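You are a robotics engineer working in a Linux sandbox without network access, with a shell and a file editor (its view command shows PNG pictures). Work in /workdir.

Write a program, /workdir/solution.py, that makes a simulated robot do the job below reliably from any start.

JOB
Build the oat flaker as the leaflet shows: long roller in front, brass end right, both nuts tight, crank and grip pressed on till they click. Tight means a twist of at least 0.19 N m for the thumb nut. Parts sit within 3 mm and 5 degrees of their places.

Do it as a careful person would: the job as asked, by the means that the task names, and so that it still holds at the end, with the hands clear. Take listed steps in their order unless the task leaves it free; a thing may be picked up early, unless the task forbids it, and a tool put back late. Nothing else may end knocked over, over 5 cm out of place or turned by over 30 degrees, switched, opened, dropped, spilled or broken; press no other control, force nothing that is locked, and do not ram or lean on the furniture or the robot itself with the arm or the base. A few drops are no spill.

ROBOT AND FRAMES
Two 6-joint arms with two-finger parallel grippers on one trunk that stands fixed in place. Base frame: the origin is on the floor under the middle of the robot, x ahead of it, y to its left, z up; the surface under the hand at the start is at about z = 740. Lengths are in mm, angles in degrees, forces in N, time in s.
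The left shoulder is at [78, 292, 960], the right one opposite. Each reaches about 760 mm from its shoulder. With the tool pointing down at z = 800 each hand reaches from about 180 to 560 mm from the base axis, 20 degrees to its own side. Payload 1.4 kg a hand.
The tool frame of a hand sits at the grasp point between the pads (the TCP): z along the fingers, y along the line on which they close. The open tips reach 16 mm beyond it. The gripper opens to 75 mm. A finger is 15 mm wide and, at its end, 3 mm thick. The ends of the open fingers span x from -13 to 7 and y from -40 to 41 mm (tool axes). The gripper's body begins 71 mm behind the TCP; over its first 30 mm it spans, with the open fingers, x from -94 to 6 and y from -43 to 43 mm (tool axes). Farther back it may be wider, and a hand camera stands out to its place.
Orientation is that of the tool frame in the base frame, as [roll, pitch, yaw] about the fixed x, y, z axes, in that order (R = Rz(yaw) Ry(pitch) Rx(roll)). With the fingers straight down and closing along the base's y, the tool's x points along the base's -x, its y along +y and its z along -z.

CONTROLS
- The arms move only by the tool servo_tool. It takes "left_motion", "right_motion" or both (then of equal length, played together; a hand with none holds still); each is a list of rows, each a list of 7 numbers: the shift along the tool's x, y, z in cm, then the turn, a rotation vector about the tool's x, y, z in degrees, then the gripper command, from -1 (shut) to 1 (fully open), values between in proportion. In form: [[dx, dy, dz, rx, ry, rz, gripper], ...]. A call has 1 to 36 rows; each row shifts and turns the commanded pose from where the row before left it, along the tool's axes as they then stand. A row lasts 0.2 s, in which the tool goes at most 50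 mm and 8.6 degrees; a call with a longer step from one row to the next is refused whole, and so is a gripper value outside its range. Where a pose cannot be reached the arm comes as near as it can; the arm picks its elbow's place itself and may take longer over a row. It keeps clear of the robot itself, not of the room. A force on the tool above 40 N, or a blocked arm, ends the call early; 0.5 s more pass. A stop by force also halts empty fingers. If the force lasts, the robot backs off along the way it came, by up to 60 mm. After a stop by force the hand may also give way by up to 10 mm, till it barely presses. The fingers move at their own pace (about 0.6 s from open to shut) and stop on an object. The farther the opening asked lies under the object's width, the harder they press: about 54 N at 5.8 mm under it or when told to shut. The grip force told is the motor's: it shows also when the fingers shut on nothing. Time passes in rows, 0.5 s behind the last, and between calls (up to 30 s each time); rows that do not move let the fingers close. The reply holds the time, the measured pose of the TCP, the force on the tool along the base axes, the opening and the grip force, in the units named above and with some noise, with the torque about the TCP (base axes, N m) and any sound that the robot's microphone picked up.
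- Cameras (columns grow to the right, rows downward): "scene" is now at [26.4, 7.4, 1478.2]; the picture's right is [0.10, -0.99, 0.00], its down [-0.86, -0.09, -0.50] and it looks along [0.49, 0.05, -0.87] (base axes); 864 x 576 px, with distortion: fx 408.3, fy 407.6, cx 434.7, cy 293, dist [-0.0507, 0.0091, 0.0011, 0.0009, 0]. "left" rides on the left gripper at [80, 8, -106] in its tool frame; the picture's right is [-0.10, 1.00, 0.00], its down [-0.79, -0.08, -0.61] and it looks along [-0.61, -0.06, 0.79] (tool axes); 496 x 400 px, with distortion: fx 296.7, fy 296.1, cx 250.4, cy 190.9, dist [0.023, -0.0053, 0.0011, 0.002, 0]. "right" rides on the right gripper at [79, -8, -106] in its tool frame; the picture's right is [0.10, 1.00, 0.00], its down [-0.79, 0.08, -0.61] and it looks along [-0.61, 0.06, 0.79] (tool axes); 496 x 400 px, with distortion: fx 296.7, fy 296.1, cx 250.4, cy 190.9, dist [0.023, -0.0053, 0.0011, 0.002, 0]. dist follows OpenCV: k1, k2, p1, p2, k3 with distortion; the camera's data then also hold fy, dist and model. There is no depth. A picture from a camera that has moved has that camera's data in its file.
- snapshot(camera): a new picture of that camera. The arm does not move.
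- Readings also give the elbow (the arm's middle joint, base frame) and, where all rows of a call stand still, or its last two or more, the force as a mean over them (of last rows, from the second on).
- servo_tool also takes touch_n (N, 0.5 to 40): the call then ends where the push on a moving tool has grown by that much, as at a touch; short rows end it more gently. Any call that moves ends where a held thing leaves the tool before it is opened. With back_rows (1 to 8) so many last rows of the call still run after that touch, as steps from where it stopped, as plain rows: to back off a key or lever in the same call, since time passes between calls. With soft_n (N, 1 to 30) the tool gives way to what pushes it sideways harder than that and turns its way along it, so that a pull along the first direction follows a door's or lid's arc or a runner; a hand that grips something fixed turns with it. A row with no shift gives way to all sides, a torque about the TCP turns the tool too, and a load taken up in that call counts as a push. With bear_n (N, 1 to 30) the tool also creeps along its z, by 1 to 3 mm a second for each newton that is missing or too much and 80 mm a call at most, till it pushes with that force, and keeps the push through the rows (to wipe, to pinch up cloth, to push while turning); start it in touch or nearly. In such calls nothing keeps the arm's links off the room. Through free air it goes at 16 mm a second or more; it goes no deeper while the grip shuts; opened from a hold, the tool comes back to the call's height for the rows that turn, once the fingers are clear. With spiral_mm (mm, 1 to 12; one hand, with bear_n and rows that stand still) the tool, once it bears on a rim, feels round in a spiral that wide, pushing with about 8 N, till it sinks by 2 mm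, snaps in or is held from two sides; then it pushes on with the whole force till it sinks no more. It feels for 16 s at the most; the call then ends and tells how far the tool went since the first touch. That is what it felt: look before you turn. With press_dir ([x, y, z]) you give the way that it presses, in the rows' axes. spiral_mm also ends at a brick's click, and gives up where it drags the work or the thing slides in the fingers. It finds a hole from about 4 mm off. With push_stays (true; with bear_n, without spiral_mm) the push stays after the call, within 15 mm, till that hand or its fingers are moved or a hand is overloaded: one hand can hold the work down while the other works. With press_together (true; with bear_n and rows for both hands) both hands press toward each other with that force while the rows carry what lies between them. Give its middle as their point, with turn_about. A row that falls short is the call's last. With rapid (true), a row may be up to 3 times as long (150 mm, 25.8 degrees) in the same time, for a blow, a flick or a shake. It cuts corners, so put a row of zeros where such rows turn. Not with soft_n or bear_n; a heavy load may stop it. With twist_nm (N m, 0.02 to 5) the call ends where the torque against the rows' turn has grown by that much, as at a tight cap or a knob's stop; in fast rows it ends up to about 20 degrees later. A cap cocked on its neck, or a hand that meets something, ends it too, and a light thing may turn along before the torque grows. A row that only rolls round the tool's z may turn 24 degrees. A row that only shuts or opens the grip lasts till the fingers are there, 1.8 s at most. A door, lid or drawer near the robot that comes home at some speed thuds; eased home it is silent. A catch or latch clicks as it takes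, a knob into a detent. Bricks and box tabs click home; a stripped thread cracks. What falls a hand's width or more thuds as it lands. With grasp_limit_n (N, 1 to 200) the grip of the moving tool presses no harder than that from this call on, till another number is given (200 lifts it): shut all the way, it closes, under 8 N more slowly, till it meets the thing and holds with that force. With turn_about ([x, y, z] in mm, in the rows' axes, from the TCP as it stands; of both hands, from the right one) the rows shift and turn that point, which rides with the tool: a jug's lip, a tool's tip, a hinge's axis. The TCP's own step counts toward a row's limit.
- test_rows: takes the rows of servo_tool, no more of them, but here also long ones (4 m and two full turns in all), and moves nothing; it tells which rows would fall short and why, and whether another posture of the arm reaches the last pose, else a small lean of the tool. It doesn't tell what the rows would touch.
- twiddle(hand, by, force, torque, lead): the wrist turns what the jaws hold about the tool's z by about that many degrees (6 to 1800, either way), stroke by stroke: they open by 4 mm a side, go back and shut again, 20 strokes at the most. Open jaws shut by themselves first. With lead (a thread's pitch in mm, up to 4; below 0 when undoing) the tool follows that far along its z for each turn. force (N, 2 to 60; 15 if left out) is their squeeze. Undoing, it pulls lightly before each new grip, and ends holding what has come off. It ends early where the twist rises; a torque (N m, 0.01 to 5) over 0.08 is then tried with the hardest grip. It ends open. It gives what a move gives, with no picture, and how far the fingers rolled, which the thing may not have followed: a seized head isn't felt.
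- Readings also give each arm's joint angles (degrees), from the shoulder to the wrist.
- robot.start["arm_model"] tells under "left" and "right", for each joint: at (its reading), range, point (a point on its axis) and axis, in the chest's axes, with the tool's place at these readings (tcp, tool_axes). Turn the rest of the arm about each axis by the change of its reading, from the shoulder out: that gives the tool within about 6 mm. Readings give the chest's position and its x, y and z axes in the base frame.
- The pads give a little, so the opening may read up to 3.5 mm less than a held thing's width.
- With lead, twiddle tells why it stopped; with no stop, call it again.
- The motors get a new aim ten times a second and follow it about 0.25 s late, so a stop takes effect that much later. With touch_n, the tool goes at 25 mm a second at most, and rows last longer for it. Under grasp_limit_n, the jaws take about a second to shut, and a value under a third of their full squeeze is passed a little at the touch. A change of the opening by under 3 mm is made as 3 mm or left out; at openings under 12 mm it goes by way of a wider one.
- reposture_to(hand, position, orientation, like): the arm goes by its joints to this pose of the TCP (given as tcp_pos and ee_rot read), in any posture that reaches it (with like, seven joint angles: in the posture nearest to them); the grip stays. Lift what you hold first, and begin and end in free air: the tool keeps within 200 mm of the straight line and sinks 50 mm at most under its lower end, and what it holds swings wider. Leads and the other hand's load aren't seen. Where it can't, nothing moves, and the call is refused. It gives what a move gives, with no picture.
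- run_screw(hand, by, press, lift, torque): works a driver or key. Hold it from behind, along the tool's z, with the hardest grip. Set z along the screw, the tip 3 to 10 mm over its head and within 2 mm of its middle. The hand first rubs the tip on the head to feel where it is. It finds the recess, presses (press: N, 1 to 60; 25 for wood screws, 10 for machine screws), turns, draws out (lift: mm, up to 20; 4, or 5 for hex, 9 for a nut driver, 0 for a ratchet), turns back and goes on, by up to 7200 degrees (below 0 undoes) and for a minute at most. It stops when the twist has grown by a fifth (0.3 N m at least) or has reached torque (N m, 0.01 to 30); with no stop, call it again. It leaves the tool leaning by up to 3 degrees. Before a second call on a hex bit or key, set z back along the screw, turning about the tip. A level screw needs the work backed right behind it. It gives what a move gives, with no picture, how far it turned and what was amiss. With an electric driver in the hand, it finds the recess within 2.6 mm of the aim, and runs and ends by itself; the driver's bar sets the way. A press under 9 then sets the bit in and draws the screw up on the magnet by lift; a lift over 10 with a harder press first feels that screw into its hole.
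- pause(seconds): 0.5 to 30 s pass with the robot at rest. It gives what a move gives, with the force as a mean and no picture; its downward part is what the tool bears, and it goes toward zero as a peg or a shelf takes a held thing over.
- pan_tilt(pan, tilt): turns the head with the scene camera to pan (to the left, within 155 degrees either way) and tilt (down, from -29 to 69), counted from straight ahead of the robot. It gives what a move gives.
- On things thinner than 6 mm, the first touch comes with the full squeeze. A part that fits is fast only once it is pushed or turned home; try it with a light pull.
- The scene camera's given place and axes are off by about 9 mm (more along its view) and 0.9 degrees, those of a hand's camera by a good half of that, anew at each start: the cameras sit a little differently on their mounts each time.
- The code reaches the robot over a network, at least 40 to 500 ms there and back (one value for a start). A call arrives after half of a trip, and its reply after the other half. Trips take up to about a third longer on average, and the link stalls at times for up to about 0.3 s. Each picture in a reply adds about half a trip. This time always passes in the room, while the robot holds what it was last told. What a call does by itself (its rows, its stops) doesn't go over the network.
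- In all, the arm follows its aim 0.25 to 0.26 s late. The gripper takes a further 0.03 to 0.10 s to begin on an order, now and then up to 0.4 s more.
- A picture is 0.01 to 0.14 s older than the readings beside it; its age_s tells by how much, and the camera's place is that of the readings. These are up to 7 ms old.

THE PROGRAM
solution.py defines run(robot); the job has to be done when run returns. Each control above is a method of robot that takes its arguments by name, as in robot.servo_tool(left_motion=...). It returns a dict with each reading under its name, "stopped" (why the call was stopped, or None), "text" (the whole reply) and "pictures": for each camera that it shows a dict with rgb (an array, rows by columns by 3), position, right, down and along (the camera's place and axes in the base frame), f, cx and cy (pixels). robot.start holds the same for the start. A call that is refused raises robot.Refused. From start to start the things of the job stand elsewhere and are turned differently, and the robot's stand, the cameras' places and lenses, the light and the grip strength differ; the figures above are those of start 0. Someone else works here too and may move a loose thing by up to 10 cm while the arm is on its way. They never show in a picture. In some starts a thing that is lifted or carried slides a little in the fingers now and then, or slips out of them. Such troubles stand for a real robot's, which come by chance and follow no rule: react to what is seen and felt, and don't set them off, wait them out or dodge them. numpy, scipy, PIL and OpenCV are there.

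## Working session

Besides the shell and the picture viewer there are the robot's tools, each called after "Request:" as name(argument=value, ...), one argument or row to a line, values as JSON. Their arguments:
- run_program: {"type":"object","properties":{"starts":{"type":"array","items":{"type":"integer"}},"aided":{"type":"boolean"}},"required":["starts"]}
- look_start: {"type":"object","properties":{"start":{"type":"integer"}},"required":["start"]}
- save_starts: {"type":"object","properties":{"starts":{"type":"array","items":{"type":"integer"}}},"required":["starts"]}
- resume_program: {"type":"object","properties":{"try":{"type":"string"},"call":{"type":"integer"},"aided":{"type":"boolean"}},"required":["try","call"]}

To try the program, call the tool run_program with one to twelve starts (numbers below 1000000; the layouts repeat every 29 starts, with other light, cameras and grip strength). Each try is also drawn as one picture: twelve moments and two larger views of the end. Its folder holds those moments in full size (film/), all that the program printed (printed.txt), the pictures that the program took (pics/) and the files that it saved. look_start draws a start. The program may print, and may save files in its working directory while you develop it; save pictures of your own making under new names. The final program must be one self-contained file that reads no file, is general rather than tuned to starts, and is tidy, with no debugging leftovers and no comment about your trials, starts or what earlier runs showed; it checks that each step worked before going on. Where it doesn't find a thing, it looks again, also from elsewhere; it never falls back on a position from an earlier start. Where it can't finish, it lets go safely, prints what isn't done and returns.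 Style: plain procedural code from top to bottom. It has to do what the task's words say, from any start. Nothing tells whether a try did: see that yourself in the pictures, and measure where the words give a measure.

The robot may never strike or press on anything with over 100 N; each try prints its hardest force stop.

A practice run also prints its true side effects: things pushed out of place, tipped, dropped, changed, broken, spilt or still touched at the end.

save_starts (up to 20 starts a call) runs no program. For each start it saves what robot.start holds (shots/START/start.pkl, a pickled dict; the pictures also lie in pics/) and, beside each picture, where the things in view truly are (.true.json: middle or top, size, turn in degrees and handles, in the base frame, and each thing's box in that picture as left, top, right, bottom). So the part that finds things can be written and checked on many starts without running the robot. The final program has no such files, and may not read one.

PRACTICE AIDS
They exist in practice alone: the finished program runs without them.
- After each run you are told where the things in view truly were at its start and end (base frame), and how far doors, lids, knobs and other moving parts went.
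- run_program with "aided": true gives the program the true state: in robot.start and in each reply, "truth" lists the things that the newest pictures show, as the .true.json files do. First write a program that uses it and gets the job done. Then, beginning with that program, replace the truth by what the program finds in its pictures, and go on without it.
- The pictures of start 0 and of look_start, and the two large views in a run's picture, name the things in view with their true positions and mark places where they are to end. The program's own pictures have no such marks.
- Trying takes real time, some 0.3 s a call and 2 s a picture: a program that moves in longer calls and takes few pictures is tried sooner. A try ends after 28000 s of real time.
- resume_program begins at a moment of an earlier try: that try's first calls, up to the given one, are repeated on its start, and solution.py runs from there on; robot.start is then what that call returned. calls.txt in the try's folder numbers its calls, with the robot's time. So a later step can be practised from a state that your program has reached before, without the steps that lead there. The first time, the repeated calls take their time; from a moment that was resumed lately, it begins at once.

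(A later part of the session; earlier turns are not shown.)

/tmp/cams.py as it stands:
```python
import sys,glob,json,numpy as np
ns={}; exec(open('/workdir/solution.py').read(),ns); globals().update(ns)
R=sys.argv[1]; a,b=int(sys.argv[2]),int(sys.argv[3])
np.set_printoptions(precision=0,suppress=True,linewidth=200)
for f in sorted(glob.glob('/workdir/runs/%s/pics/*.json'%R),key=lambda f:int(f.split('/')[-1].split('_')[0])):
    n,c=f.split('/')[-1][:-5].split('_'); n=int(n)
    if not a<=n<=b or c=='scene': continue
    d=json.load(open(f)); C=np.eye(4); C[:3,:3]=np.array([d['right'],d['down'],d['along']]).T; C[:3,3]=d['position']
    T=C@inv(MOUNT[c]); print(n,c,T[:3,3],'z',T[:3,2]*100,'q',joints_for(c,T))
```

Request:
run_program(
  starts=[196,198,199,200,202,221,203,206,208,210,214,230],
  aided=false,
)

```text
start 196: the program ran to its end; ended at 2432 s after 1036 calls; force stops 0; side effects: none; picture: runs/028_start196/film.png
truly, at the start (base frame, mm): flaker base middle [569.0, 122.0, 815.0], turned -88.0 degrees; flaker cheek middle [624.0, 264.0, 792.0], turned -110.0 degrees; bearing keeper middle [585.0, 389.0, 752.0], turned -93.0 degrees; bronze bearing middle [398.0, 111.0, 755.0], turned 142.0 degrees; bronze bearing middle [340.0, -50.0, 755.0], turned -9.0 degrees; flaker cheek middle [580.0, 338.0, 792.0], turned -89.0 degrees; bearing keeper middle [545.0, 521.0, 752.0], turned -65.0 degrees; bronze bearing middle [364.0, 475.0, 755.0], turned 141.0 degrees; bronze bearing middle [455.0, -34.0, 755.0], turned -15.0 degrees; long roller middle [403.0, 339.0, 768.0], turned 173.0 degrees; short roller middle [474.0, 343.0, 768.0], turned 173.0 degrees; flaker deck middle [596.0, -89.0, 744.0], turned 11.0 degrees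; flaker hopper middle [769.0, -212.0, 784.0], turned 164.0 degrees; flaker hopper lid middle [516.0, -247.0, 757.0], turned -96.0 degrees; flake box middle [383.0, -127.0, 762.0], turned 82.0 degrees; thumb nut middle [337.0, 98.0, 748.0], turned -128.0 degrees
truly, at the end (base frame, mm): flaker base middle [425.0, 99.0, 815.0], turned -91.0 degrees; flaker cheek middle [425.0, 145.0, 806.0], turned -91.0 degrees; bearing keeper middle [426.0, 145.0, 858.0], turned -91.0 degrees; bronze bearing middle [405.0, 55.0, 844.0], turned 89.0 degrees; flaker cheek middle [424.0, 55.0, 806.0], turned -91.0 degrees; bearing keeper middle [424.0, 55.0, 858.0], turned -91.0 degrees; long roller middle [406.0, 89.0, 841.0], turned 179.0 degrees; short roller middle [443.0, 101.0, 841.0], turned 179.0 degrees; flaker deck middle [424.0, 99.0, 875.0], turned 89.0 degrees; flaker hopper middle [425.0, 100.0, 915.0], turned -91.0 degrees; flaker hopper lid middle [425.0, 100.0, 969.0], turned -91.0 degrees; flake box middle [416.0, 99.0, 782.0], turned -91.0 degrees; thumb nut middle [424.0, 55.0, 887.0], turned 115.0 degrees; crank arm middle [404.0, 2.0, 811.0], turned 178.0 degrees; crank grip middle [402.0, -18.0, 779.0], turned 179.0 degrees; roller rest middle [438.0, 348.0, 755.0], turned -97.0 degrees
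bearing: a pose was out of reach
bearing: a pose was out of reach
nut 1: tight, at a twist of 0.34 N m
nut 2: tight, at a twist of 0.35 N m
crank: clicked home
grip: clicked home
hopper: the hopper was not where it had been seen
lid: stopped in row 1 (right hand): the held thing left the tool; the commanded pose is now the measured one
done

start 198: the program ran to its end; ended at 2483 s after 1035 calls; force stops 0; side effects: none; picture: runs/028_start198/film.png
truly, at the start (base frame, mm): flaker base middle [475.0, 100.0, 815.0], turned -90.0 degrees; flaker cheek middle [537.0, 233.0, 792.0], turned -97.0 degrees; bearing keeper middle [669.0, 402.0, 752.0], turned -95.0 degrees; bronze bearing middle [437.0, 242.0, 755.0], turned -73.0 degrees; bronze bearing middle [363.0, 157.0, 755.0], turned -100.0 degrees; flaker cheek middle [520.0, 310.0, 792.0], turned -79.0 degrees; bearing keeper middle [482.0, 445.0, 752.0], turned -22.0 degrees; bronze bearing middle [277.0, 22.0, 755.0], turned -122.0 degrees; bronze bearing middle [365.0, 229.0, 755.0], turned -68.0 degrees; long roller middle [321.0, 367.0, 768.0], turned 179.0 degrees; short roller middle [392.0, 379.0, 768.0], turned 179.0 degrees; flaker deck middle [542.0, -114.0, 744.0], turned -164.0 degrees; flaker hopper middle [518.0, -311.0, 784.0], turned 37.0 degrees; flaker hopper lid middle [353.0, -323.0, 757.0], turned 112.0 degrees; flake box middle [360.0, -129.0, 762.0], turned 98.0 degrees; thumb nut middle [342.0, 85.0, 748.0], turned 51.0 degrees
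truly, at the end (base frame, mm): flaker base middle [400.0, 83.0, 815.0], turned -91.0 degrees; flaker cheek middle [402.0, 128.0, 806.0], turned -91.0 degrees; bearing keeper middle [400.0, 38.0, 858.0], turned -91.0 degrees; bronze bearing middle [381.0, 38.0, 844.0], turned -92.0 degrees; flaker cheek middle [399.0, 38.0, 806.0], turned -91.0 degrees; bearing keeper middle [402.0, 128.0, 858.0], turned -91.0 degrees; long roller middle [382.0, 72.0, 841.0], turned 179.0 degrees; short roller middle [419.0, 84.0, 841.0], turned -2.0 degrees; flaker deck middle [401.0, 83.0, 875.0], turned -91.0 degrees; flaker hopper middle [401.0, 83.0, 915.0], turned 89.0 degrees; flaker hopper lid middle [401.0, 83.0, 969.0], turned 89.0 degrees; flake box middle [392.0, 83.0, 782.0], turned -91.0 degrees; thumb nut middle [400.0, 38.0, 887.0], turned -50.0 degrees; crank arm middle [381.0, -15.0, 811.0], turned -1.0 degrees; crank grip middle [382.0, -35.0, 779.0], turned 179.0 degrees; roller rest middle [356.0, 379.0, 755.0], turned -91.0 degrees
cheek: the cheek 1 does not sit in its place
nut 2: tight, at a twist of 0.34 N m
nut 1: tight, at a twist of 0.33 N m
crank: clicked home
grip: clicked home
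done

start 199: the program ran to its end; ended at 2554 s after 1035 calls; force stops 0; side effects: none; picture: runs/028_start199/film.png
truly, at the start (base frame, mm): flaker base middle [565.0, 113.0, 815.0], turned -74.0 degrees; flaker cheek middle [627.0, 271.0, 792.0], turned -85.0 degrees; bearing keeper middle [609.0, 519.0, 752.0], turned -40.0 degrees; bronze bearing middle [340.0, 234.0, 755.0], turned -32.0 degrees; bronze bearing middle [442.0, 229.0, 755.0], turned -81.0 degrees; flaker cheek middle [568.0, 369.0, 792.0], turned -81.0 degrees; bearing keeper middle [464.0, 549.0, 752.0], turned -52.0 degrees; bronze bearing middle [398.0, 134.0, 755.0], turned 48.0 degrees; bronze bearing middle [467.0, -36.0, 755.0], turned -161.0 degrees; long roller middle [345.0, 377.0, 768.0], turned 177.0 degrees; short roller middle [415.0, 387.0, 768.0], turned 177.0 degrees; flaker deck middle [588.0, -81.0, 744.0], turned -79.0 degrees; flaker hopper middle [606.0, -259.0, 784.0], turned -123.0 degrees; flaker hopper lid middle [449.0, -297.0, 757.0], turned -40.0 degrees; flake box middle [436.0, -148.0, 762.0], turned -100.0 degrees; thumb nut middle [428.0, 36.0, 748.0], turned -68.0 degrees
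truly, at the end (base frame, mm): flaker base middle [393.0, 92.0, 815.0], turned -88.0 degrees; flaker cheek middle [391.0, 137.0, 806.0], turned -88.0 degrees; bearing keeper middle [395.0, 47.0, 858.0], turned -90.0 degrees; bronze bearing middle [373.0, 137.0, 844.0], turned -88.0 degrees; flaker cheek middle [395.0, 47.0, 806.0], turned -88.0 degrees; bearing keeper middle [391.0, 136.0, 858.0], turned -88.0 degrees; bronze bearing middle [376.0, 46.0, 844.0], turned 92.0 degrees; long roller middle [375.0, 80.0, 841.0], turned 2.0 degrees; short roller middle [411.0, 95.0, 841.0], turned 2.0 degrees; flaker deck middle [393.0, 93.0, 875.0], turned -88.0 degrees; flaker hopper middle [393.0, 92.0, 915.0], turned -88.0 degrees; flaker hopper lid middle [393.0, 92.0, 969.0], turned 92.0 degrees; flake box middle [385.0, 90.0, 782.0], turned -88.0 degrees; thumb nut middle [395.0, 47.0, 887.0], turned -150.0 degrees; crank arm middle [377.0, -7.0, 811.0], turned -178.0 degrees; crank grip middle [377.0, -27.0, 779.0], turned 2.0 degrees
base: stopped in row 9 (left hand): the held thing left the tool; the commanded pose is now the measured one
nut: stopped in row 2 (left hand): the held thing left the tool; the commanded pose is now the measured one
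nut 1: tight, at a twist of 0.35 N m
nut 2: tight, at a twist of 0.33 N m
crank: clicked home
grip: clicked home
done

start 200: the program ran to its end; ended at 2375 s after 981 calls; force stops 0; side effects: none; picture: runs/028_start200/film.png
truly, at the start (base frame, mm): flaker base middle [544.0, 30.0, 815.0], turned -85.0 degrees; flaker cheek middle [480.0, 163.0, 792.0], turned -103.0 degrees; bearing keeper middle [518.0, 514.0, 752.0], turned -99.0 degrees; bronze bearing middle [379.0, 189.0, 755.0], turned -175.0 degrees; bronze bearing middle [335.0, 26.0, 755.0], turned 106.0 degrees; flaker cheek middle [480.0, 256.0, 792.0], turned -100.0 degrees; bearing keeper middle [616.0, 284.0, 752.0], turned -20.0 degrees; bronze bearing middle [326.0, -149.0, 755.0], turned -80.0 degrees; bronze bearing middle [595.0, 188.0, 755.0], turned -88.0 degrees; long roller middle [356.0, 343.0, 768.0], turned -170.0 degrees; short roller middle [423.0, 367.0, 768.0], turned -170.0 degrees; flaker deck middle [583.0, -177.0, 744.0], turned -90.0 degrees; flaker hopper middle [610.0, -361.0, 784.0], turned 140.0 degrees; flaker hopper lid middle [445.0, -372.0, 757.0], turned 2.0 degrees; flake box middle [426.0, -160.0, 762.0], turned -83.0 degrees; thumb nut middle [361.0, 107.0, 748.0], turned 111.0 degrees
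truly, at the end (base frame, mm): flaker base middle [402.0, 16.0, 815.0], turned -92.0 degrees; flaker cheek middle [403.0, 61.0, 806.0], turned -92.0 degrees; bearing keeper middle [403.0, 61.0, 858.0], turned -92.0 degrees; bronze bearing middle [382.0, -29.0, 844.0], turned 88.0 degrees; flaker cheek middle [400.0, -29.0, 806.0], turned -92.0 degrees; bearing keeper middle [400.0, -29.0, 858.0], turned -92.0 degrees; bronze bearing middle [385.0, 62.0, 844.0], turned -92.0 degrees; long roller middle [383.0, 5.0, 841.0], turned 178.0 degrees; short roller middle [420.0, 17.0, 841.0], turned 178.0 degrees; flaker deck middle [402.0, 16.0, 875.0], turned -92.0 degrees; flaker hopper middle [401.0, 16.0, 915.0], turned -92.0 degrees; flaker hopper lid middle [401.0, 16.0, 969.0], turned 88.0 degrees; flake box middle [393.0, 16.0, 782.0], turned -92.0 degrees; thumb nut middle [403.0, 61.0, 887.0], turned 83.0 degrees; thumb nut middle [400.0, -29.0, 887.0], turned -41.0 degrees; crank arm middle [381.0, -82.0, 811.0], turned -1.0 degrees
nut 1: tight, at a twist of 0.33 N m
nut 2: tight, at a twist of 0.39 N m
crank: clicked home
grip: clicked home
done

start 202: the program ran to its end; ended at 2424 s after 1027 calls; force stops 0; side effects: none; picture: runs/028_start202/film.png
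truly, at the start (base frame, mm): flaker base middle [525.0, 150.0, 815.0], turned -90.0 degrees; flaker cheek middle [599.0, 325.0, 792.0], turned -100.0 degrees; bronze bearing middle [644.0, 244.0, 755.0], turned -140.0 degrees; bronze bearing middle [498.0, 537.0, 755.0], turned -7.0 degrees; flaker cheek middle [614.0, 378.0, 792.0], turned -95.0 degrees; bearing keeper middle [782.0, 444.0, 752.0], turned 66.0 degrees; bronze bearing middle [329.0, 355.0, 755.0], turned 14.0 degrees; bronze bearing middle [351.0, 222.0, 755.0], turned 15.0 degrees; long roller middle [400.0, 387.0, 768.0], turned 170.0 degrees; short roller middle [471.0, 388.0, 768.0], turned 170.0 degrees; flaker deck middle [539.0, -71.0, 744.0], turned -158.0 degrees; flaker hopper lid middle [476.0, -232.0, 757.0], turned 86.0 degrees; flake box middle [378.0, -100.0, 762.0], turned 103.0 degrees; thumb nut middle [378.0, 175.0, 748.0], turned 163.0 degrees; thumb nut middle [365.0, 19.0, 748.0], turned -107.0 degrees; crank arm middle [379.0, -240.0, 750.0], turned 83.0 degrees
truly, at the end (base frame, mm): flaker base middle [387.0, 71.0, 815.0], turned -91.0 degrees; flaker cheek middle [388.0, 116.0, 806.0], turned -91.0 degrees; bearing keeper middle [388.0, 116.0, 858.0], turned -92.0 degrees; bronze bearing middle [368.0, 27.0, 844.0], turned -91.0 degrees; flaker cheek middle [386.0, 26.0, 806.0], turned -91.0 degrees; bearing keeper middle [386.0, 26.0, 858.0], turned 89.0 degrees; bronze bearing middle [370.0, 117.0, 844.0], turned 89.0 degrees; long roller middle [369.0, 60.0, 841.0], turned 179.0 degrees; short roller middle [405.0, 72.0, 841.0], turned 179.0 degrees; flaker deck middle [387.0, 72.0, 875.0], turned -91.0 degrees; flaker hopper middle [387.0, 71.0, 915.0],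 turned -90.0 degrees; flaker hopper lid middle [388.0, 71.0, 969.0], turned 90.0 degrees; flake box middle [378.0, 72.0, 782.0], turned -91.0 degrees; thumb nut middle [386.0, 26.0, 887.0], turned -119.0 degrees; crank arm middle [367.0, -27.0, 811.0], turned 68.0 degrees; crank grip middle [366.0, -47.0, 779.0], turned 179.0 degrees
base: the grip was not where it had been seen
bearing: the bearing 4 does not sit in its place
nut 1: tight, at a twist of 0.36 N m
nut 2: tight, at a twist of 0.39 N m
crank: clicked home
grip: clicked home
done

start 221: the program ran to its end; ended at 2742 s after 1187 calls; force stops 0; side effects: none; picture: runs/028_start221/film.png
truly, at the start (base frame, mm): flaker base middle [561.0, 149.0, 815.0], turned -84.0 degrees; flaker cheek middle [582.0, 324.0, 792.0], turned -81.0 degrees; bearing keeper middle [384.0, 417.0, 752.0], turned -3.0 degrees; bronze bearing middle [389.0, -91.0, 755.0], turned -109.0 degrees; bronze bearing middle [394.0, 170.0, 755.0], turned -172.0 degrees; flaker cheek middle [639.0, 409.0, 792.0], turned -75.0 degrees; bearing keeper middle [745.0, 534.0, 752.0], turned 7.0 degrees; bronze bearing middle [394.0, 5.0, 755.0], turned 40.0 degrees; bronze bearing middle [416.0, 217.0, 755.0], turned 150.0 degrees; long roller middle [448.0, 461.0, 768.0], turned -179.0 degrees; short roller middle [518.0, 475.0, 768.0], turned -179.0 degrees; flaker deck middle [662.0, -63.0, 744.0], turned -98.0 degrees; flaker hopper middle [737.0, -235.0, 784.0], turned 140.0 degrees; flaker hopper lid middle [503.0, -189.0, 757.0], turned -92.0 degrees; flake box middle [499.0, -58.0, 762.0], turned -99.0 degrees; thumb nut middle [445.0, 146.0, 748.0], turned -102.0 degrees
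truly, at the end (base frame, mm): flaker base middle [398.0, 47.0, 815.0], turned -91.0 degrees; flaker cheek middle [399.0, 92.0, 806.0], turned -91.0 degrees; bearing keeper middle [399.0, 92.0, 858.0], turned -91.0 degrees; flaker cheek middle [397.0, 2.0, 806.0], turned -91.0 degrees; bearing keeper middle [398.0, 1.0, 858.0], turned 89.0 degrees; long roller middle [380.0, 36.0, 841.0], turned 179.0 degrees; short roller middle [417.0, 48.0, 841.0], turned -1.0 degrees; flaker deck middle [398.0, 47.0, 875.0], turned -91.0 degrees; flaker hopper middle [737.0, -235.0, 784.0], turned 140.0 degrees; flaker hopper lid middle [503.0, -189.0, 757.0], turned -92.0 degrees; flake box middle [439.0, -397.0, 762.0], turned -90.0 degrees; thumb nut middle [399.0, 92.0, 887.0], turned 172.0 degrees; thumb nut middle [397.0, 2.0, 887.0], turned 141.0 degrees; crank arm middle [477.0, -42.0, 763.0], turned -36.0 degrees; crank grip middle [410.0, -290.0, 764.0], turned 146.0 degrees; roller rest middle [478.0, 474.0, 755.0], turned -89.0 degrees
keeper: the keeper 2 was not where it had been seen
nut 1: tight, at a twist of 0.37 N m
nut 2: tight, at a twist of 0.35 N m
crank: the crank was not where it had been seen
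crank: the crank is not to be seen on its shaft
crank: no crank is to be seen
crank: the crank was not where it had been seen
crank: the crank was not where it had been seen
crank: no crank is to be seen
crank: the crank was not where it had been seen
crank: the crank was not where it had been seen
crank: the crank was not where it had been seen
crank: the crank was not where it had been seen
crank: the crank was not where it had been seen
crank: the crank was not where it had been seen
crank: the crank was not where it had been seen
crank: the crank was not where it had been seen
not done: crank, grip, hopper, lid, box

start 203: the program ran to its end; ended at 2563 s after 997 calls; force stops 0; side effects: none; picture: runs/028_start203/film.png
truly, at the start (base frame, mm): flaker base middle [518.0, 130.0, 815.0], turned -93.0 degrees; flaker cheek middle [567.0, 280.0, 792.0], turned -74.0 degrees; bearing keeper middle [621.0, 536.0, 752.0], turned 29.0 degrees; bronze bearing middle [355.0, 242.0, 755.0], turned 10.0 degrees; bronze bearing middle [289.0, 181.0, 755.0], turned 7.0 degrees; flaker cheek middle [520.0, 399.0, 792.0], turned -123.0 degrees; bearing keeper middle [469.0, 569.0, 752.0], turned 37.0 degrees; bronze bearing middle [308.0, 46.0, 755.0], turned 145.0 degrees; bronze bearing middle [402.0, 216.0, 755.0], turned 19.0 degrees; long roller middle [358.0, 360.0, 768.0], turned 179.0 degrees; short roller middle [429.0, 371.0, 768.0], turned 179.0 degrees; flaker deck middle [546.0, -71.0, 744.0], turned -90.0 degrees; flaker hopper middle [548.0, -241.0, 784.0], turned -149.0 degrees; flaker hopper lid middle [390.0, -270.0, 757.0], turned 113.0 degrees; flake box middle [389.0, -135.0, 762.0], turned 80.0 degrees; thumb nut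 middle [361.0, 131.0, 748.0], turned -62.0 degrees
truly, at the end (base frame, mm): flaker base middle [400.0, 104.0, 815.0], turned -94.0 degrees; flaker cheek middle [404.0, 149.0, 806.0], turned -94.0 degrees; bearing keeper middle [397.0, 58.0, 858.0], turned 86.0 degrees; flaker cheek middle [396.0, 59.0, 806.0], turned -94.0 degrees; bearing keeper middle [404.0, 149.0, 858.0], turned 85.0 degrees; bronze bearing middle [378.0, 60.0, 844.0], turned 86.0 degrees; long roller middle [381.0, 94.0, 841.0], turned 176.0 degrees; short roller middle [419.0, 104.0, 841.0], turned 175.0 degrees; flaker deck middle [400.0, 104.0, 875.0], turned -95.0 degrees; flaker hopper middle [400.0, 104.0, 915.0], turned -96.0 degrees; flaker hopper lid middle [401.0, 104.0, 969.0], turned 84.0 degrees; flake box middle [392.0, 104.0, 782.0], turned -94.0 degrees; thumb nut middle [397.0, 59.0, 887.0], turned -17.0 degrees; crank arm middle [375.0, 7.0, 811.0], turned -4.0 degrees; crank grip middle [375.0, -13.0, 779.0], turned -4.0 degrees; roller rest middle [392.0, 372.0, 755.0], turned -91.0 degrees
nut 1: tight, at a twist of 0.34 N m
nut 2: tight, at a twist of 0.34 N m
crank: clicked home
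grip: clicked home
done

start 206: the program ran to its end; ended at 2673 s after 1049 calls; force stops 0; side effects: none; picture: runs/028_start206/film.png
truly, at the start (base frame, mm): flaker base middle [568.0, 21.0, 815.0], turned 1.0 degrees; flaker cheek middle [617.0, 168.0, 792.0], turned -81.0 degrees; bearing keeper middle [485.0, 420.0, 752.0], turned -151.0 degrees; bronze bearing middle [395.0, 99.0, 755.0], turned -18.0 degrees; bronze bearing middle [328.0, 156.0, 755.0], turned 166.0 degrees; flaker cheek middle [627.0, 251.0, 792.0], turned -82.0 degrees; bearing keeper middle [598.0, 456.0, 752.0], turned -58.0 degrees; bronze bearing middle [430.0, -63.0, 755.0], turned -143.0 degrees; bronze bearing middle [528.0, 153.0, 755.0], turned 108.0 degrees; long roller middle [400.0, 260.0, 768.0], turned 168.0 degrees; short roller middle [471.0, 258.0, 768.0], turned 168.0 degrees; flaker deck middle [558.0, -187.0, 744.0], turned 68.0 degrees; flaker hopper middle [639.0, -352.0, 784.0], turned -129.0 degrees; flaker hopper lid middle [446.0, -409.0, 757.0], turned -151.0 degrees; flake box middle [382.0, -265.0, 762.0], turned -3.0 degrees; thumb nut middle [379.0, 18.0, 748.0], turned -107.0 degrees
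truly, at the end (base frame, mm): flaker base middle [406.0, 29.0, 815.0], turned -90.0 degrees; flaker cheek middle [406.0, 74.0, 806.0], turned -90.0 degrees; bearing keeper middle [406.0, 74.0, 858.0], turned -90.0 degrees; bronze bearing middle [388.0, -16.0, 844.0], turned 90.0 degrees; flaker cheek middle [406.0, -15.0, 806.0], turned -90.0 degrees; bearing keeper middle [406.0, -16.0, 858.0], turned -90.0 degrees; bronze bearing middle [388.0, 75.0, 844.0], turned 90.0 degrees; long roller middle [388.0, 18.0, 841.0], turned 180.0 degrees; short roller middle [425.0, 30.0, 841.0], turned 180.0 degrees; flaker deck middle [407.0, 30.0, 875.0], turned 90.0 degrees; flaker hopper middle [407.0, 29.0, 915.0], turned -89.0 degrees; flaker hopper lid middle [407.0, 29.0, 969.0], turned -89.0 degrees; flake box middle [398.0, 29.0, 782.0], turned -90.0 degrees; thumb nut middle [406.0, 74.0, 887.0], turned -105.0 degrees; thumb nut middle [406.0, -16.0, 887.0], turned -86.0 degrees; crank arm middle [387.0, -69.0, 811.0], turned 180.0 degrees
bearing: the bearing 3 was not where it had been seen
nut 2: tight, at a twist of 0.35 N m
nut 1: tight, at a twist of 0.33 N m
crank: clicked home
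grip: the grip has to be taken another way
grip: clicked home
done

start 208: the program ran to its end; ended at 3004 s after 1293 calls; force stops 0; side effects: none; picture: runs/028_start208/film.png
truly, at the start (base frame, mm): flaker base middle [445.0, 99.0, 815.0], turned 102.0 degrees; flaker cheek middle [567.0, 275.0, 792.0], turned -81.0 degrees; bearing keeper middle [526.0, 411.0, 752.0], turned -89.0 degrees; bronze bearing middle [299.0, -43.0, 755.0], turned 22.0 degrees; bronze bearing middle [269.0, 67.0, 755.0], turned 178.0 degrees; flaker cheek middle [498.0, 348.0, 792.0], turned -89.0 degrees; bearing keeper middle [641.0, 503.0, 752.0], turned 39.0 degrees; bronze bearing middle [460.0, 267.0, 755.0], turned -2.0 degrees; bronze bearing middle [262.0, 112.0, 755.0], turned 4.0 degrees; long roller middle [324.0, 334.0, 768.0], turned -172.0 degrees; short roller middle [392.0, 356.0, 768.0], turned -172.0 degrees; flaker deck middle [566.0, -91.0, 744.0], turned -97.0 degrees; flaker hopper middle [574.0, -331.0, 784.0], turned 49.0 degrees; flaker hopper lid middle [410.0, -361.0, 757.0], turned -109.0 degrees; flake box middle [385.0, -151.0, 762.0], turned -105.0 degrees; thumb nut middle [313.0, 125.0, 748.0], turned -65.0 degrees
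truly, at the end (base frame, mm): flaker base middle [390.0, 30.0, 815.0], turned -94.0 degrees; flaker cheek middle [393.0, 74.0, 806.0], turned -94.0 degrees; bearing keeper middle [393.0, 74.0, 858.0], turned -94.0 degrees; flaker cheek middle [386.0, -15.0, 806.0], turned -94.0 degrees; bearing keeper middle [386.0, -15.0, 858.0], turned 86.0 degrees; long roller middle [370.0, 20.0, 841.0], turned 176.0 degrees; short roller middle [408.0, 28.0, 841.0], turned -4.0 degrees; flaker deck middle [390.0, 30.0, 875.0], turned -94.0 degrees; flaker hopper middle [574.0, -331.0, 784.0], turned 49.0 degrees; flaker hopper lid middle [410.0, -361.0, 757.0], turned -109.0 degrees; flake box middle [574.0, -102.0, 762.0], turned 179.0 degrees; thumb nut middle [393.0, 74.0, 887.0], turned 27.0 degrees; thumb nut middle [386.0, -15.0, 887.0], turned 153.0 degrees; crank arm middle [363.0, -67.0, 811.0], turned 175.0 degrees; crank grip middle [380.0, -73.0, 762.0], turned -64.0 degrees; roller rest middle [354.0, 351.0, 755.0], turned -82.0 degrees
nut 2: tight, at a twist of 0.36 N m
nut 1: tight, at a twist of 0.35 N m
crank: the crank is not to be seen on its shaft
crank: clicked home
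grip: the grip would not go in
grip: the right hand met something
grip: the grip is not to be seen on its pin
grip: the grip was not where it had been seen
grip: the grip was not where it had been seen
grip: the grip was not where it had been seen
grip: no grip can be held as needed
grip: no grip can be held as needed
grip: no grip can be held as needed
grip: no grip can be held as needed
grip: no grip can be held as needed
grip: no grip can be held as needed
grip: no grip can be held as needed
grip: no grip can be held as needed
not done: grip, hopper, lid, box

start 210: the program ran to its end; ended at 4546 s after 2117 calls; force stops 0; side effects: flk crank on the floor; picture: runs/028_start210/film.png
truly, at the start (base frame, mm): flaker base middle [545.0, 57.0, 815.0], turned 119.0 degrees; flaker cheek middle [588.0, 216.0, 792.0], turned -88.0 degrees; bearing keeper middle [654.0, 329.0, 752.0], turned -178.0 degrees; bronze bearing middle [500.0, 209.0, 755.0], turned -135.0 degrees; bronze bearing middle [396.0, 5.0, 755.0], turned 6.0 degrees; flaker cheek middle [567.0, 299.0, 792.0], turned -68.0 degrees; bearing keeper middle [598.0, 494.0, 752.0], turned 171.0 degrees; bronze bearing middle [354.0, 151.0, 755.0], turned 37.0 degrees; bronze bearing middle [567.0, 394.0, 755.0], turned -72.0 degrees; long roller middle [340.0, 327.0, 768.0], turned -175.0 degrees; short roller middle [409.0, 346.0, 768.0], turned -175.0 degrees; flaker deck middle [597.0, -146.0, 744.0], turned -77.0 degrees; flaker hopper middle [790.0, -289.0, 784.0], turned -137.0 degrees; flaker hopper lid middle [497.0, -341.0, 757.0], turned 4.0 degrees; flake box middle [399.0, -186.0, 762.0], turned -175.0 degrees; thumb nut middle [400.0, 94.0, 748.0], turned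 72.0 degrees
truly, at the end (base frame, mm): flaker base middle [383.0, 46.0, 815.0], turned -94.0 degrees; flaker cheek middle [385.0, 91.0, 806.0], turned -94.0 degrees; bearing keeper middle [380.0, 1.0, 858.0], turned 86.0 degrees; flaker cheek middle [379.0, 1.0, 806.0], turned -94.0 degrees; bearing keeper middle [386.0, 90.0, 858.0], turned 86.0 degrees; long roller middle [364.0, 36.0, 841.0], turned 176.0 degrees; short roller middle [401.0, 47.0, 841.0], turned 176.0 degrees; flaker deck middle [383.0, 47.0, 875.0], turned -94.0 degrees; flaker hopper middle [790.0, -289.0, 784.0], turned -137.0 degrees; flaker hopper lid middle [498.0, -341.0, 757.0], turned 4.0 degrees; flake box middle [418.0, -413.0, 770.0], turned 119.0 degrees; thumb nut middle [385.0, 91.0, 887.0], turned 134.0 degrees; thumb nut middle [380.0, 1.0, 887.0], turned -71.0 degrees; crank grip middle [526.0, -267.0, 751.0], turned 4.0 degrees; roller rest middle [373.0, 343.0, 755.0], turned -85.0 degrees
base: stopped in row 4 (left hand): the held thing left the tool; the commanded pose is now the measured one
base: the base was not where it had been seen
nut 2: tight, at a twist of 0.34 N m
nut 1: tight, at a twist of 0.36 N m
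crank: the crank is not to be seen on its shaft
crank: no crank is to be seen
crank: no crank is to be seen
crank: no crank is to be seen
crank: no crank is to be seen
crank: no crank is to be seen
crank: no crank is to be seen
crank: no crank is to be seen
crank: no crank is to be seen
crank: no crank is to be seen
crank: no crank is to be seen
crank: no crank is to be seen
crank: no crank is to be seen
crank: no crank is to be seen
not done: crank, grip, hopper, lid, box

start 214: the program ran to its end; ended at 2461 s after 952 calls; force stops 0; side effects: none; picture: runs/028_start214/film.png
truly, at the start (base frame, mm): flaker base middle [465.0, 74.0, 815.0], turned -101.0 degrees; flaker cheek middle [520.0, 224.0, 792.0], turned -91.0 degrees; bearing keeper middle [597.0, 442.0, 752.0], turned 157.0 degrees; bronze bearing middle [270.0, -63.0, 755.0], turned 176.0 degrees; bronze bearing middle [444.0, 371.0, 755.0], turned 103.0 degrees; flaker cheek middle [590.0, 269.0, 792.0], turned -86.0 degrees; bearing keeper middle [290.0, 154.0, 752.0], turned 21.0 degrees; bronze bearing middle [581.0, 156.0, 755.0], turned 105.0 degrees; bronze bearing middle [431.0, 239.0, 755.0], turned -75.0 degrees; long roller middle [301.0, 318.0, 768.0], turned -172.0 degrees; short roller middle [369.0, 341.0, 768.0], turned -172.0 degrees; flaker deck middle [509.0, -122.0, 744.0], turned -64.0 degrees; flaker hopper middle [617.0, -276.0, 784.0], turned -89.0 degrees; flaker hopper lid middle [385.0, -352.0, 757.0], turned 90.0 degrees; flake box middle [329.0, -213.0, 762.0], turned 95.0 degrees; thumb nut middle [306.0, 55.0, 748.0], turned 28.0 degrees
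truly, at the end (base frame, mm): flaker base middle [401.0, 6.0, 815.0], turned -95.0 degrees; flaker cheek middle [405.0, 51.0, 806.0], turned -95.0 degrees; bearing keeper middle [398.0, -39.0, 858.0], turned 86.0 degrees; flaker cheek middle [398.0, -39.0, 806.0], turned -95.0 degrees; bearing keeper middle [405.0, 51.0, 858.0], turned 85.0 degrees; bronze bearing middle [379.0, -37.0, 844.0], turned 85.0 degrees; long roller middle [383.0, -3.0, 841.0], turned 175.0 degrees; short roller middle [420.0, 7.0, 841.0], turned 175.0 degrees; flaker deck middle [402.0, 6.0, 875.0], turned -95.0 degrees; flaker hopper middle [401.0, 5.0, 915.0], turned -95.0 degrees; flaker hopper lid middle [401.0, 5.0, 969.0], turned 85.0 degrees; flake box middle [393.0, 7.0, 782.0], turned -95.0 degrees; thumb nut middle [397.0, -38.0, 887.0], turned -45.0 degrees; crank arm middle [373.0, -90.0, 811.0], turned 175.0 degrees; crank grip middle [370.0, -110.0, 779.0], turned -5.0 degrees; roller rest middle [332.0, 335.0, 755.0], turned -82.0 degrees
nut 2: tight, at a twist of 0.33 N m
nut 1: tight, at a twist of 0.37 N m
crank: clicked home
grip: clicked home
done

start 230: the program ran to its end; ended at 2482 s after 1015 calls; force stops 0; side effects: none; picture: runs/028_start230/film.png
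truly, at the start (base frame, mm): flaker base middle [459.0, 164.0, 815.0], turned -98.0 degrees; flaker cheek middle [540.0, 316.0, 792.0], turned -93.0 degrees; bearing keeper middle [612.0, 450.0, 752.0], turned -96.0 degrees; bronze bearing middle [588.0, 100.0, 755.0], turned -78.0 degrees; bronze bearing middle [435.0, 323.0, 755.0], turned -114.0 degrees; flaker cheek middle [545.0, 360.0, 792.0], turned -97.0 degrees; bearing keeper middle [471.0, 407.0, 752.0], turned -88.0 degrees; bronze bearing middle [316.0, 81.0, 755.0], turned 3.0 degrees; bronze bearing middle [368.0, 531.0, 755.0], turned -175.0 degrees; long roller middle [286.0, 377.0, 768.0], turned -178.0 degrees; short roller middle [356.0, 392.0, 768.0], turned -178.0 degrees; flaker deck middle [513.0, -45.0, 744.0], turned -81.0 degrees; flaker hopper middle [607.0, -279.0, 784.0], turned -98.0 degrees; flaker hopper lid middle [469.0, -212.0, 757.0], turned -116.0 degrees; flake box middle [375.0, -87.0, 762.0], turned 91.0 degrees; thumb nut middle [289.0, 197.0, 748.0], turned 65.0 degrees
truly, at the end (base frame, mm): flaker base middle [395.0, 62.0, 815.0], turned -96.0 degrees; flaker cheek middle [400.0, 107.0, 806.0], turned -96.0 degrees; bearing keeper middle [390.0, 17.0, 858.0], turned -96.0 degrees; bronze bearing middle [372.0, 19.0, 844.0], turned 84.0 degrees; flaker cheek middle [390.0, 17.0, 806.0], turned -96.0 degrees; bearing keeper middle [400.0, 107.0, 858.0], turned -96.0 degrees; long roller middle [376.0, 53.0, 841.0], turned -6.0 degrees; short roller middle [414.0, 60.0, 841.0], turned 174.0 degrees; flaker deck middle [396.0, 62.0, 875.0], turned -96.0 degrees; flaker hopper middle [395.0, 61.0, 915.0], turned -96.0 degrees; flaker hopper lid middle [396.0,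 61.0, 969.0], turned -96.0 degrees; flake box middle [387.0, 62.0, 782.0], turned -96.0 degrees; thumb nut middle [391.0, 17.0, 887.0], turned 32.0 degrees; crank arm middle [368.0, -34.0, 811.0], turned -6.0 degrees; crank grip middle [367.0, -54.0, 779.0], turned -6.0 degrees; roller rest middle [319.0, 391.0, 755.0], turned -87.0 degrees
base: the left hand met something
nut 1: tight, at a twist of 0.35 N m
nut 2: tight, at a twist of 0.36 N m
crank: clicked home
grip: clicked home
done
```

```bash
cd /workdir; for R in 028_start221 028_start208 028_start210 027_start176; do echo $R;  ls runs/$R/pics | grep scene.png | sort -n | tail -22 | tr '\n' ' '; echo; python3 /tmp/cams.py $R 740 900 | cut -c1-100 | awk '!/ (89[0-9]|90[0-3])\.\] z .* -(9[0-9]|10[0-9])\.\]$/'; done
```

```text
028_start221
411_scene.png 444_scene.png 473_scene.png 500_scene.png 524_scene.png 570_scene.png 602_scene.png 730_scene.png 881_scene.png 886_scene.png 933_scene.png 1025_scene.png 1032_scene.png 1102_scene.png 1194_scene.png 1200_scene.png 1208_scene.png 1214_scene.png 1221_scene.png 1227_scene.png 1235_scene.png 1242_scene.png 
741 right [392.  10. 942.] z [ 23.  23. -94.] q [43. 33. 56. 71. -1. -0.]
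744 right [390.  12. 919.] z [ 23.  24. -94.] q [43. 33. 62. 66. -1.  0.]
746 right [391.  10. 922.] z [ 23.  24. -94.] q [43. 33. 62. 66. -1. -0.]
749 right [391.  12. 912.] z [ 24.  25. -94.] q [43. 33. 64. 63. -1.  0.]
752 left [ 214.  517. 1009.] z [   1.    2. -100.] q [53.  7. 76. 95. -0. 12.]
755 left [329.  70. 963.] z [ 26. -22. -94.] q [-41.   9.  85.  67.  -0.  -1.]
757 left [396.  -7. 932.] z [  7.  11. -99.] q [ -40.   42.   44.   95.   -7. -105.]
760 left [399.  -2. 912.] z [  6.  11. -99.] q [ -39.   42.   48.   91.   -7. -105.]
879 left [397.  -3. 935.] z [  9.  10. -99.] q [-39.  41.  44.  95.  -8. -99.]
883 right [ 581. -356.  818.] z [ 39.   4. -92.] q [ -7.  52.  53.  52.  -5. -12.]
888 right [ 632. -287.  805.] z [ 58.   8. -81.] q [ 0. 53. 58. 33. -4. -5.]
891 right [ 649. -283.  788.] z [ 59.   8. -80.] q [ 1. 59. 52. 33. -4. -4.]
897 right [ 662. -283.  794.] z [ 58.   8. -81.] q [ 1. 62. 43. 38. -4. -4.]
899 right [ 583. -318.  794.] z [  8. -54. -84.] q [ 4. 64. 37. 76. 33. 96.]
028_start208
425_scene.png 453_scene.png 482_scene.png 528_scene.png 559_scene.png 700_scene.png 853_scene.png 903_scene.png 988_scene.png 1114_scene.png 1169_scene.png 1198_scene.png 1206_scene.png 1256_scene.png 1344_scene.png 1349_scene.png 1350_scene.png 1351_scene.png 1352_scene.png 1353_scene.png 1354_scene.png 1355_scene.png 
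851 left [385. -21. 937.] z [ 15.   9. -99.] q [-43.  41.  44.  93.  -9. -90.]
855 right [ 436. -203.  833.] z [ 17.  47. -87.] q [  9.  23.  98.  43. -26. -66.]
858 right [ 441. -177.  794.] z [ 16.  48. -86.] q [ 13.  30.  99.  34. -26. -64.]
862 right [ 441. -167.  795.] z [ 15.  47. -87.] q [ 14.  31.  98.  35. -25. -62.]
864 right [ 568. -158.  808.] z [ 52.  -1. -85.] q [18. 47. 66. 36. 10. 11.]
870 right [ 543. -156.  837.] z [ 55.  -0. -84.] q [19. 39. 76. 34. 10. 12.]
872 right [ 289. -263.  810.] z [   6.   -4. -100.] q [  22.    1.  134.   43.    3. -107.]
874 right [ 288. -265.  788.] z [   6.   -4. -100.] q [  22.    6.  136.   36.    3. -108.]
878 right [ 289. -266.  786.] z [   5.   -5. -100.] q [  21.    7.  135.   36.    3. -109.]
880 right [387. -94. 855.] z [   4.    2. -100.] q [29. 36. 72. 70.  0. 28.]
883 right [388. -74. 850.] z [   3.    2. -100.] q [31. 39. 68. 71.  0. 31.]
885 right [389. -74. 851.] z [   4.    1. -100.] q [31. 39. 68. 71.  1. 31.]
887 right [389. -76. 851.] z [   4.    2. -100.] q [31. 38. 69. 70.  0. 30.]
892 right [388. -60. 853.] z [   4.    4. -100.] q [33. 39. 67. 71. -1. 32.]
896 right [ 362. -134.  901.] z [   3.    1. -100.] q [ 34.  23.  80.  75.   1. -40.]
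898 right [ 323. -139.  932.] z [   3.    1. -100.] q [ 34.  16.  83.  79.   1. -15.]
900 right [ 390. -133.  904.] z [   4.    1. -100.] q [ 33.  25.  78.  75.   1. -66.]
028_start210
451_scene.png 498_scene.png 528_scene.png 556_scene.png 582_scene.png 634_scene.png 660_scene.png 791_scene.png 939_scene.png 993_scene.png 1085_scene.png 1177_scene.png 1269_scene.png 1361_scene.png 1453_scene.png 1545_scene.png 1637_scene.png 1729_scene.png 1820_scene.png 1911_scene.png 2002_scene.png 2093_scene.png 
789 left [385.  90. 931.] z [   0.    0. -100.] q [-26.  24.  73.  83.  -0. -98.]
793 right [ 467. -142.  819.] z [ 32.  16. -93.] q [ 22.  34.  84.  41.  -2. -11.]
796 right [ 471. -139.  795.] z [ 32.  16. -94.] q [ 22.  38.  84.  38.  -2. -11.]
802 right [ 476. -137.  795.] z [ 32.  16. -94.] q [ 22.  39.  82.  38.  -2. -11.]
804 right [372.  18. 949.] z [ 27.  26. -93.] q [46. 28. 62. 68.  1.  1.]
807 right [374.  20. 926.] z [ 27.  26. -93.] q [46. 29. 67. 62.  1. -0.]
809 right [376.  19. 928.] z [ 28.  26. -93.] q [46. 29. 67. 62.  1. -0.]
811 right [375.  19. 925.] z [ 28.  26. -93.] q [46. 29. 67. 62.  1. -0.]
814 right [375.  20. 919.] z [ 28.  26. -92.] q [46. 29. 68. 60.  1.  0.]
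817 left [ 203.  520. 1008.] z [   0.    0. -100.] q [55.  7. 77. 96. -0. 14.]
820 left [312.  68. 958.] z [ 22. -21. -95.] q [-42.   9.  86.  67.   0.  -2.]
823 right [375.  27. 950.] z [  7.  10. -99.] q [  51.   32.   57.   84.   -0. -105.]
825 right [371.  30. 921.] z [  8.   8. -99.] q [  52.   32.   64.   77.    1. -105.]
835 right [373.  28. 911.] z [  6.   9. -99.] q [  52.   33.   64.   77.   -0. -104.]
844 right [374.  29. 910.] z [  6.   8. -99.] q [  52.   34.   64.   77.   -0. -105.]
852 right [373.  29. 909.] z [  6.   8. -99.] q [  52.   34.   64.   76.   -0. -105.]
860 right [374.  29. 910.] z [  7.   8. -99.] q [  52.   33.   64.   77.    0. -105.]
869 right [373.  28. 910.] z [  6.   8. -99.] q [  52.   34.   64.   77.   -0. -105.]
878 right [375.  28. 910.] z [  7.   9. -99.] q [  51.   33.   64.   76.   -0. -105.]
887 right [375.  28. 909.] z [  6.   8. -99.] q [  51.   34.   63.   77.   -0. -105.]
897 right [375.  28. 909.] z [  7.   8. -99.] q [  51.   34.   64.   76.   -0. -105.]
027_start176
006_scene.png 022_scene.png 110_scene.png 141_scene.png 179_scene.png 214_scene.png 242_scene.png 272_scene.png 297_scene.png 322_scene.png 353_scene.png 381_scene.png 408_scene.png 439_scene.png 476_scene.png 622_scene.png 750_scene.png 815_scene.png 896_scene.png 961_scene.png 990_scene.png 1017_scene.png 
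748 right [404. -49. 932.] z [  2.  12. -99.] q [ 40.  31.  61.  82.  -4. -82.]
752 right [ 414. -152.  848.] z [ 32.   3. -95.] q [22. 23. 94. 46.  5. 25.]
755 right [ 420. -148.  800.] z [ 30.   3. -95.] q [22. 30. 95. 38.  5. 25.]
759 right [ 427. -152.  797.] z [ 29.   2. -96.] q [22. 32. 93. 39.  5. 24.]
761 right [ 556. -180.  810.] z [ 19.  26. -95.] q [ 13.  54.  50.  61. -12. -46.]
766 right [ 547. -194.  838.] z [ 18.  26. -95.] q [ 12.  50.  50.  66. -13. -47.]
768 right [ 382. -307.  806.] z [   7.    2. -100.] q [-5. 27. 99. 51. -1. 24.]
771 right [ 378. -306.  782.] z [   6.    2. -100.] q [ -5.  30. 101.  46.  -1.  25.]
775 right [ 377. -304.  779.] z [   6.    1. -100.] q [ -5.  30. 101.  45.  -1.  25.]
777 right [ 381. -378.  787.] z [   7.   -0. -100.] q [-19.  30.  99.  47.  -1.  40.]
782 right [ 379. -378.  801.] z [   6.    1. -100.] q [-20.  28.  99.  50.  -2.  41.]
784 right [ 521. -309.  818.] z [ 12. -19. -97.] q [-2. 44. 67. 62. 11. 75.]
786 right [ 516. -309.  787.] z [  9. -19. -98.] q [-2. 47. 68. 59. 11. 75.]
791 right [ 519. -316.  790.] z [ 10. -19. -98.] q [-3. 47. 67. 60. 11. 74.]
793 right [ 407. -135.  860.] z [ 30.   1. -96.] q [25. 23. 90. 51.  7. 29.]
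796 right [ 402. -111.  855.] z [ 30.   4. -95.] q [28. 24. 90. 50.  6. 31.]
799 right [ 403. -112.  855.] z [ 29.   4. -96.] q [28. 25. 89. 50.  6. 31.]
801 right [ 402. -114.  856.] z [ 29.   3. -96.] q [28. 24. 89. 50.  6. 31.]
805 right [405. -98. 856.] z [ 29.   3. -96.] q [30. 27. 86. 52.  7. 33.]
809 right [ 377. -173.  904.] z [   6.    5. -100.] q [ 26.  20.  84.  72.  -1. -38.]
811 right [ 330. -176.  930.] z [   3.    5. -100.] q [ 26.  13.  87.  77.  -2. -14.]
813 right [ 398. -180.  903.] z [   3.    6. -100.] q [ 25.  22.  82.  73.  -2. -64.]
817 right [ 342. -235.  828.] z [ 25.  26. -93.] q [ 11.   6. 121.  35. -12. -36.]
819 right [ 409. -147.  803.] z [   4.    6. -100.] q [19. 38. 82. 57. -2. 34.]
821 right [ 408. -142.  780.] z [   4.    4. -100.] q [20. 41. 82. 54. -1. 35.]
827 right [ 408. -147.  783.] z [   4.    4. -100.] q [19. 40. 83. 54. -2. 35.]
829 right [ 525. -329.  789.] z [   7.    1. -100.] q [-8. 55. 54. 67. -1. 52.]
834 right [ 526. -331.  801.] z [   6.    1. -100.] q [-8. 55. 51. 70. -1. 52.]
836 right [ 499. -274.  802.] z [ 28. -41. -87.] q [ 8. 37. 84. 45. 26. 66.]
838 right [ 503. -284.  784.] z [ 30. -41. -86.] q [ 7. 39. 86. 39. 26. 64.]
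844 right [ 509. -296.  787.] z [ 29. -42. -86.] q [ 5. 40. 83. 41. 26. 63.]
846 right [ 372. -154.  857.] z [ 36.  84. -41.] q [ -4.  29. 132. -17. -59.  92.]
849 right [ 370. -134.  853.] z [ 36.  84. -41.] q [  0.  30. 134. -26. -57.  98.]
851 right [ 369. -134.  854.] z [ 35.  84. -41.] q [  0.  30. 134. -25. -57.  98.]
853 right [ 369. -135.  855.] z [ 36.  84. -40.] q [  0.  30. 135. -27. -57.  98.]
857 right [ 369. -117.  855.] z [ 36.  84. -40.] q [  4.  31. 135. -32. -55. 103.]
861 right [ 372. -173.  904.] z [   4.    6. -100.] q [ 26.  20.  84.  73.  -2. -39.]
864 left [379.  24. 928.] z [ 13. -47. -87.] q [-35.  22.  78.  57.  18.  10.]
867 left [379.  17. 907.] z [ 11. -48. -87.] q [-35.  24.  80.  53.  19.  10.]
871 right [ 372. -161.  841.] z [ 10.  96. -26.] q [ -6.  44. 113.  23. -75.  81.]
874 right [ 372. -148.  845.] z [ 11.  96. -25.] q [ -4.  43. 117.   9. -76.  93.]
890 right [ 371. -162.  843.] z [ 11.  96. -25.] q [ -6.  44. 114.  22. -75.  82.]
893 right [ 373. -171.  898.] z [   4.    6. -100.] q [ 26.  21.  84.  71.  -2. -38.]
898 right [ 342. -324.  838.] z [   7.    1. -100.] q [-12.  14. 110.  53.  -1.  49.]
900 right [ 370. -333.  801.] z [  9. -52. -85.] q [  4.  23. 108.  46.  32.  60.]
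```

```bash
cd /workdir && grep -n -i -B1 -A8 "crank" src/c_parts.py | head -80; grep -n -A6 "def roller\|long" src/c_parts.py | head -50; cat dev/cr2.py; cat dev/mont.py
```

```text
96-             pinches=flat(24.5, Y, (0, 0, 9)) + flat(16, Z, (0, 0, 8), fault=ROUGH)),
97:    crank=part([rod(0, (0, 0), 11, (0, 15.4), "red"), box((0, 9.65), 7.25, (-71, -7), "red"), rod(0, (0, -62.7), 3.7, (9.65, 27.8), "steel")],
98-               [(0, (0, 0), 5.3, 0)], centre=(7, 0, -27), downs=(-Y, Y, -X, X), usual=3,
99-               pinches=flat(15.4, X, (7.7, 0, 0)) + flat(9.65, X, (4.8, 0, -24)) + flat(9.65, X, (4.8, 0, -40), fault=ROUGH)
100-               + flat(22, Y, (7.7, 0, 0)) + flat(14.5, Y, (4.8, 0, -30))),
101-    grip=part([rod(0, (0, 0), 10.6, (0, 47), "brown")], downs=(-X, -Z), usual=2, spin=0, step=2.0, pinches=flat(21.2, Y, (24, 0, 0), (34, 0, 0))),
102-    hopper=part(walls([(0, 21.2, 16), (6.5, 21.2, 16)], 3, "cream") + walls([(6.5, 24.7, 18.5), (24.1, 24.7, 18.5), (70.1, 48, 43), (88, 48, 43)], 3, "cream"),
103-                centre=(0, 0, 53), downs=(-Z, X, Y, Z), twin=2, faint=0.1,
104-                pinches=flat(3, X, *[(46.5, y, 80) for y in (-24, 0, 24)]) + flat(3, Y, *[(x, 41.5, 80) for x in (-28, 0, 28)])
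105-                + flat(49.4, X, (0, 0, 14)) + flat(37, Y, (0, 0, 14))
20:            for along in BOTH:
21:                found.append(solid([((s, u)[::along][0] * (x - d), (s, u)[::along][1] * (y - d), z)
22-                                    for z, x, y in pair for d in (0, thick) for u in BOTH], colour))
23-    return found
24-
25-
26-def resting(shape, down):
27-    """The pose in which a shape lies on z = 0, over the origin, with about this side down."""
--
36:    """Places where a part can be pinched along an axis. From a fault of ROUGH on, that is only good for moving it;
37-    from LOOSE on, the part shifts in the fingers."""
38-    return [(np.array(centre, float), axis, width, fault) for centre in centres]
39-
40-
41-def around(width, axis, *centres, angles=range(0, 180, 15), fault=0.0):
42-    """Places where something round can be pinched from all sides."""
--
62:def roller(**more):
63-    solids = [rod(0, (0, 0), 18, (-30.8, 30.8), "steel"), *[rod(0, (0, 0), 3.9, span(s, 30.8, 72), "steel") for s in BOTH]]
64-    shape = part(solids, centre=(0, 0, 0), spin=0, pinches=flat(36, Y, (0, 0, 0), (-16, 0, 0), (16, 0, 0)), **more)
65-    return dict(shape, rests=[shift(z=28), shift(z=18)])
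66-
67-
68-PARTS = dict(
--
85:    long=roller(mark=rod(0, (0, 0), 3.9, (72, 98), "brass")),
86-    keeper=part([box(8.95, 55, (13.3, 25), "brown"), *[box(8.9, span(s, 14.85, 22.45), (0, 13.3), "brown") for s in BOTH]],
87-                [(2, (0, 0), 3.5, 25)], centre=(0, 0, 17), downs=(-Z, X, Z), twin=2,
88-                pinches=flat(18, X, *[(0, y, 19) for y in (0, 19, 38, 48)]) + flat(11.7, Z, (0, 0, 19), (0, 38, 19), fault=ROUGH)
89-                + around(21, 1, *[(0, y, 19) for y in (0, 35, 47)], angles=(30, 45, 60, 120, 135, 150), fault=LOOSE)
90-                + around(16, 1, (0, 0, 19), (0, 38, 19), angles=(75, 105), fault=LOOSE)),
91-    deck=part([*[box(span(s, 23.5, 60), 55, (0, 7.7), "green") for s in BOTH], *[box(23.5, span(s, 17.6, 55), (0, 7.7), "green") for s in BOTH]],
exec(open('/workdir/dev/rec.py').read())
import re
kind=sys.argv[1]; G=grasps_of(PARTS[kind]); np.set_printoptions(precision=1)
for d in sorted(glob.glob('/workdir/runs/%s_*'%sys.argv[2])):
    run=d.split('/')[-1]; L=open(d+'/log.txt').read().split('\n'); R=None
    for i,l in enumerate(L):
        m=re.search(r'fetch -> \(%s,\[(\w+) g(\d+) open(\d+) .*way\[(.*?)\]'%kind,re.sub(' +',' ',l))
        if m: last=m
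        if re.search(r' let_go <%s>$'%kind,l.strip()) or 'MISHAP the %s would not'%kind in l:
            R=R or looks(run); c=int(l.split()[0]); r=R[max(k for k in R if k<=c and R[k]['rides']==last.group(1))]; B=r['cam']@r['things']['base'][1]; T=inv(B)@r['cam']@r['things'][kind][1]; t=inv(B)@r['tool'][last.group(1)]
            so=[x for x in L[:i] if 'slide_on' in x and '->' in x][-1]; off=re.search(r'off \[ *(\S+)',so)
            nxt=[x for x in L[i:i+40] if 'MISHAP' in x or 'press_home' in x][:1]
            print(run[:3]+'_'+run[9:],'w%.0f'%G['width'][int(last.group(2))] if int(last.group(2))<len(G['width']) else '','ang %.0f'%np.degrees(np.arctan2(T[2,1],T[2,2])),'in',(inv(T)@t)[:3,3].round(),'z',t[:3,2],'y',t[:3,1],'way',(B[:3,:3].T@np.array(last.group(4).split(),float)).round(),'h',off and off.group(1),'FELL' if nxt and 'MISHAP' in nxt[0] else '')
import sys,cv2,numpy as np
# usage: mont.py cols scale rot files...
cols=int(sys.argv[1]); sc=float(sys.argv[2]); rot=int(sys.argv[3]); ims=[]
for f in sys.argv[4:]:
    im=cv2.imread(f)
    if rot and im.shape[1]==496: im=im[::-1,::-1].copy()
    im=cv2.resize(im,None,fx=sc,fy=sc,interpolation=cv2.INTER_CUBIC if sc>1 else cv2.INTER_AREA)
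    cv2.putText(im,f.split('/')[-1][:-4],(3,14),0,.45,(255,0,255),1); ims.append(im)
H=max(i.shape[0] for i in ims); W=max(i.shape[1] for i in ims)
rows=(len(ims)+cols-1)//cols; M=np.zeros((rows*H,cols*W,3),np.uint8)
for k,i in enumerate(ims): M[k//cols*H:k//cols*H+i.shape[0],k%cols*W:k%cols*W+i.shape[1]]=i
cv2.imwrite('/tmp/m.png',M)
```

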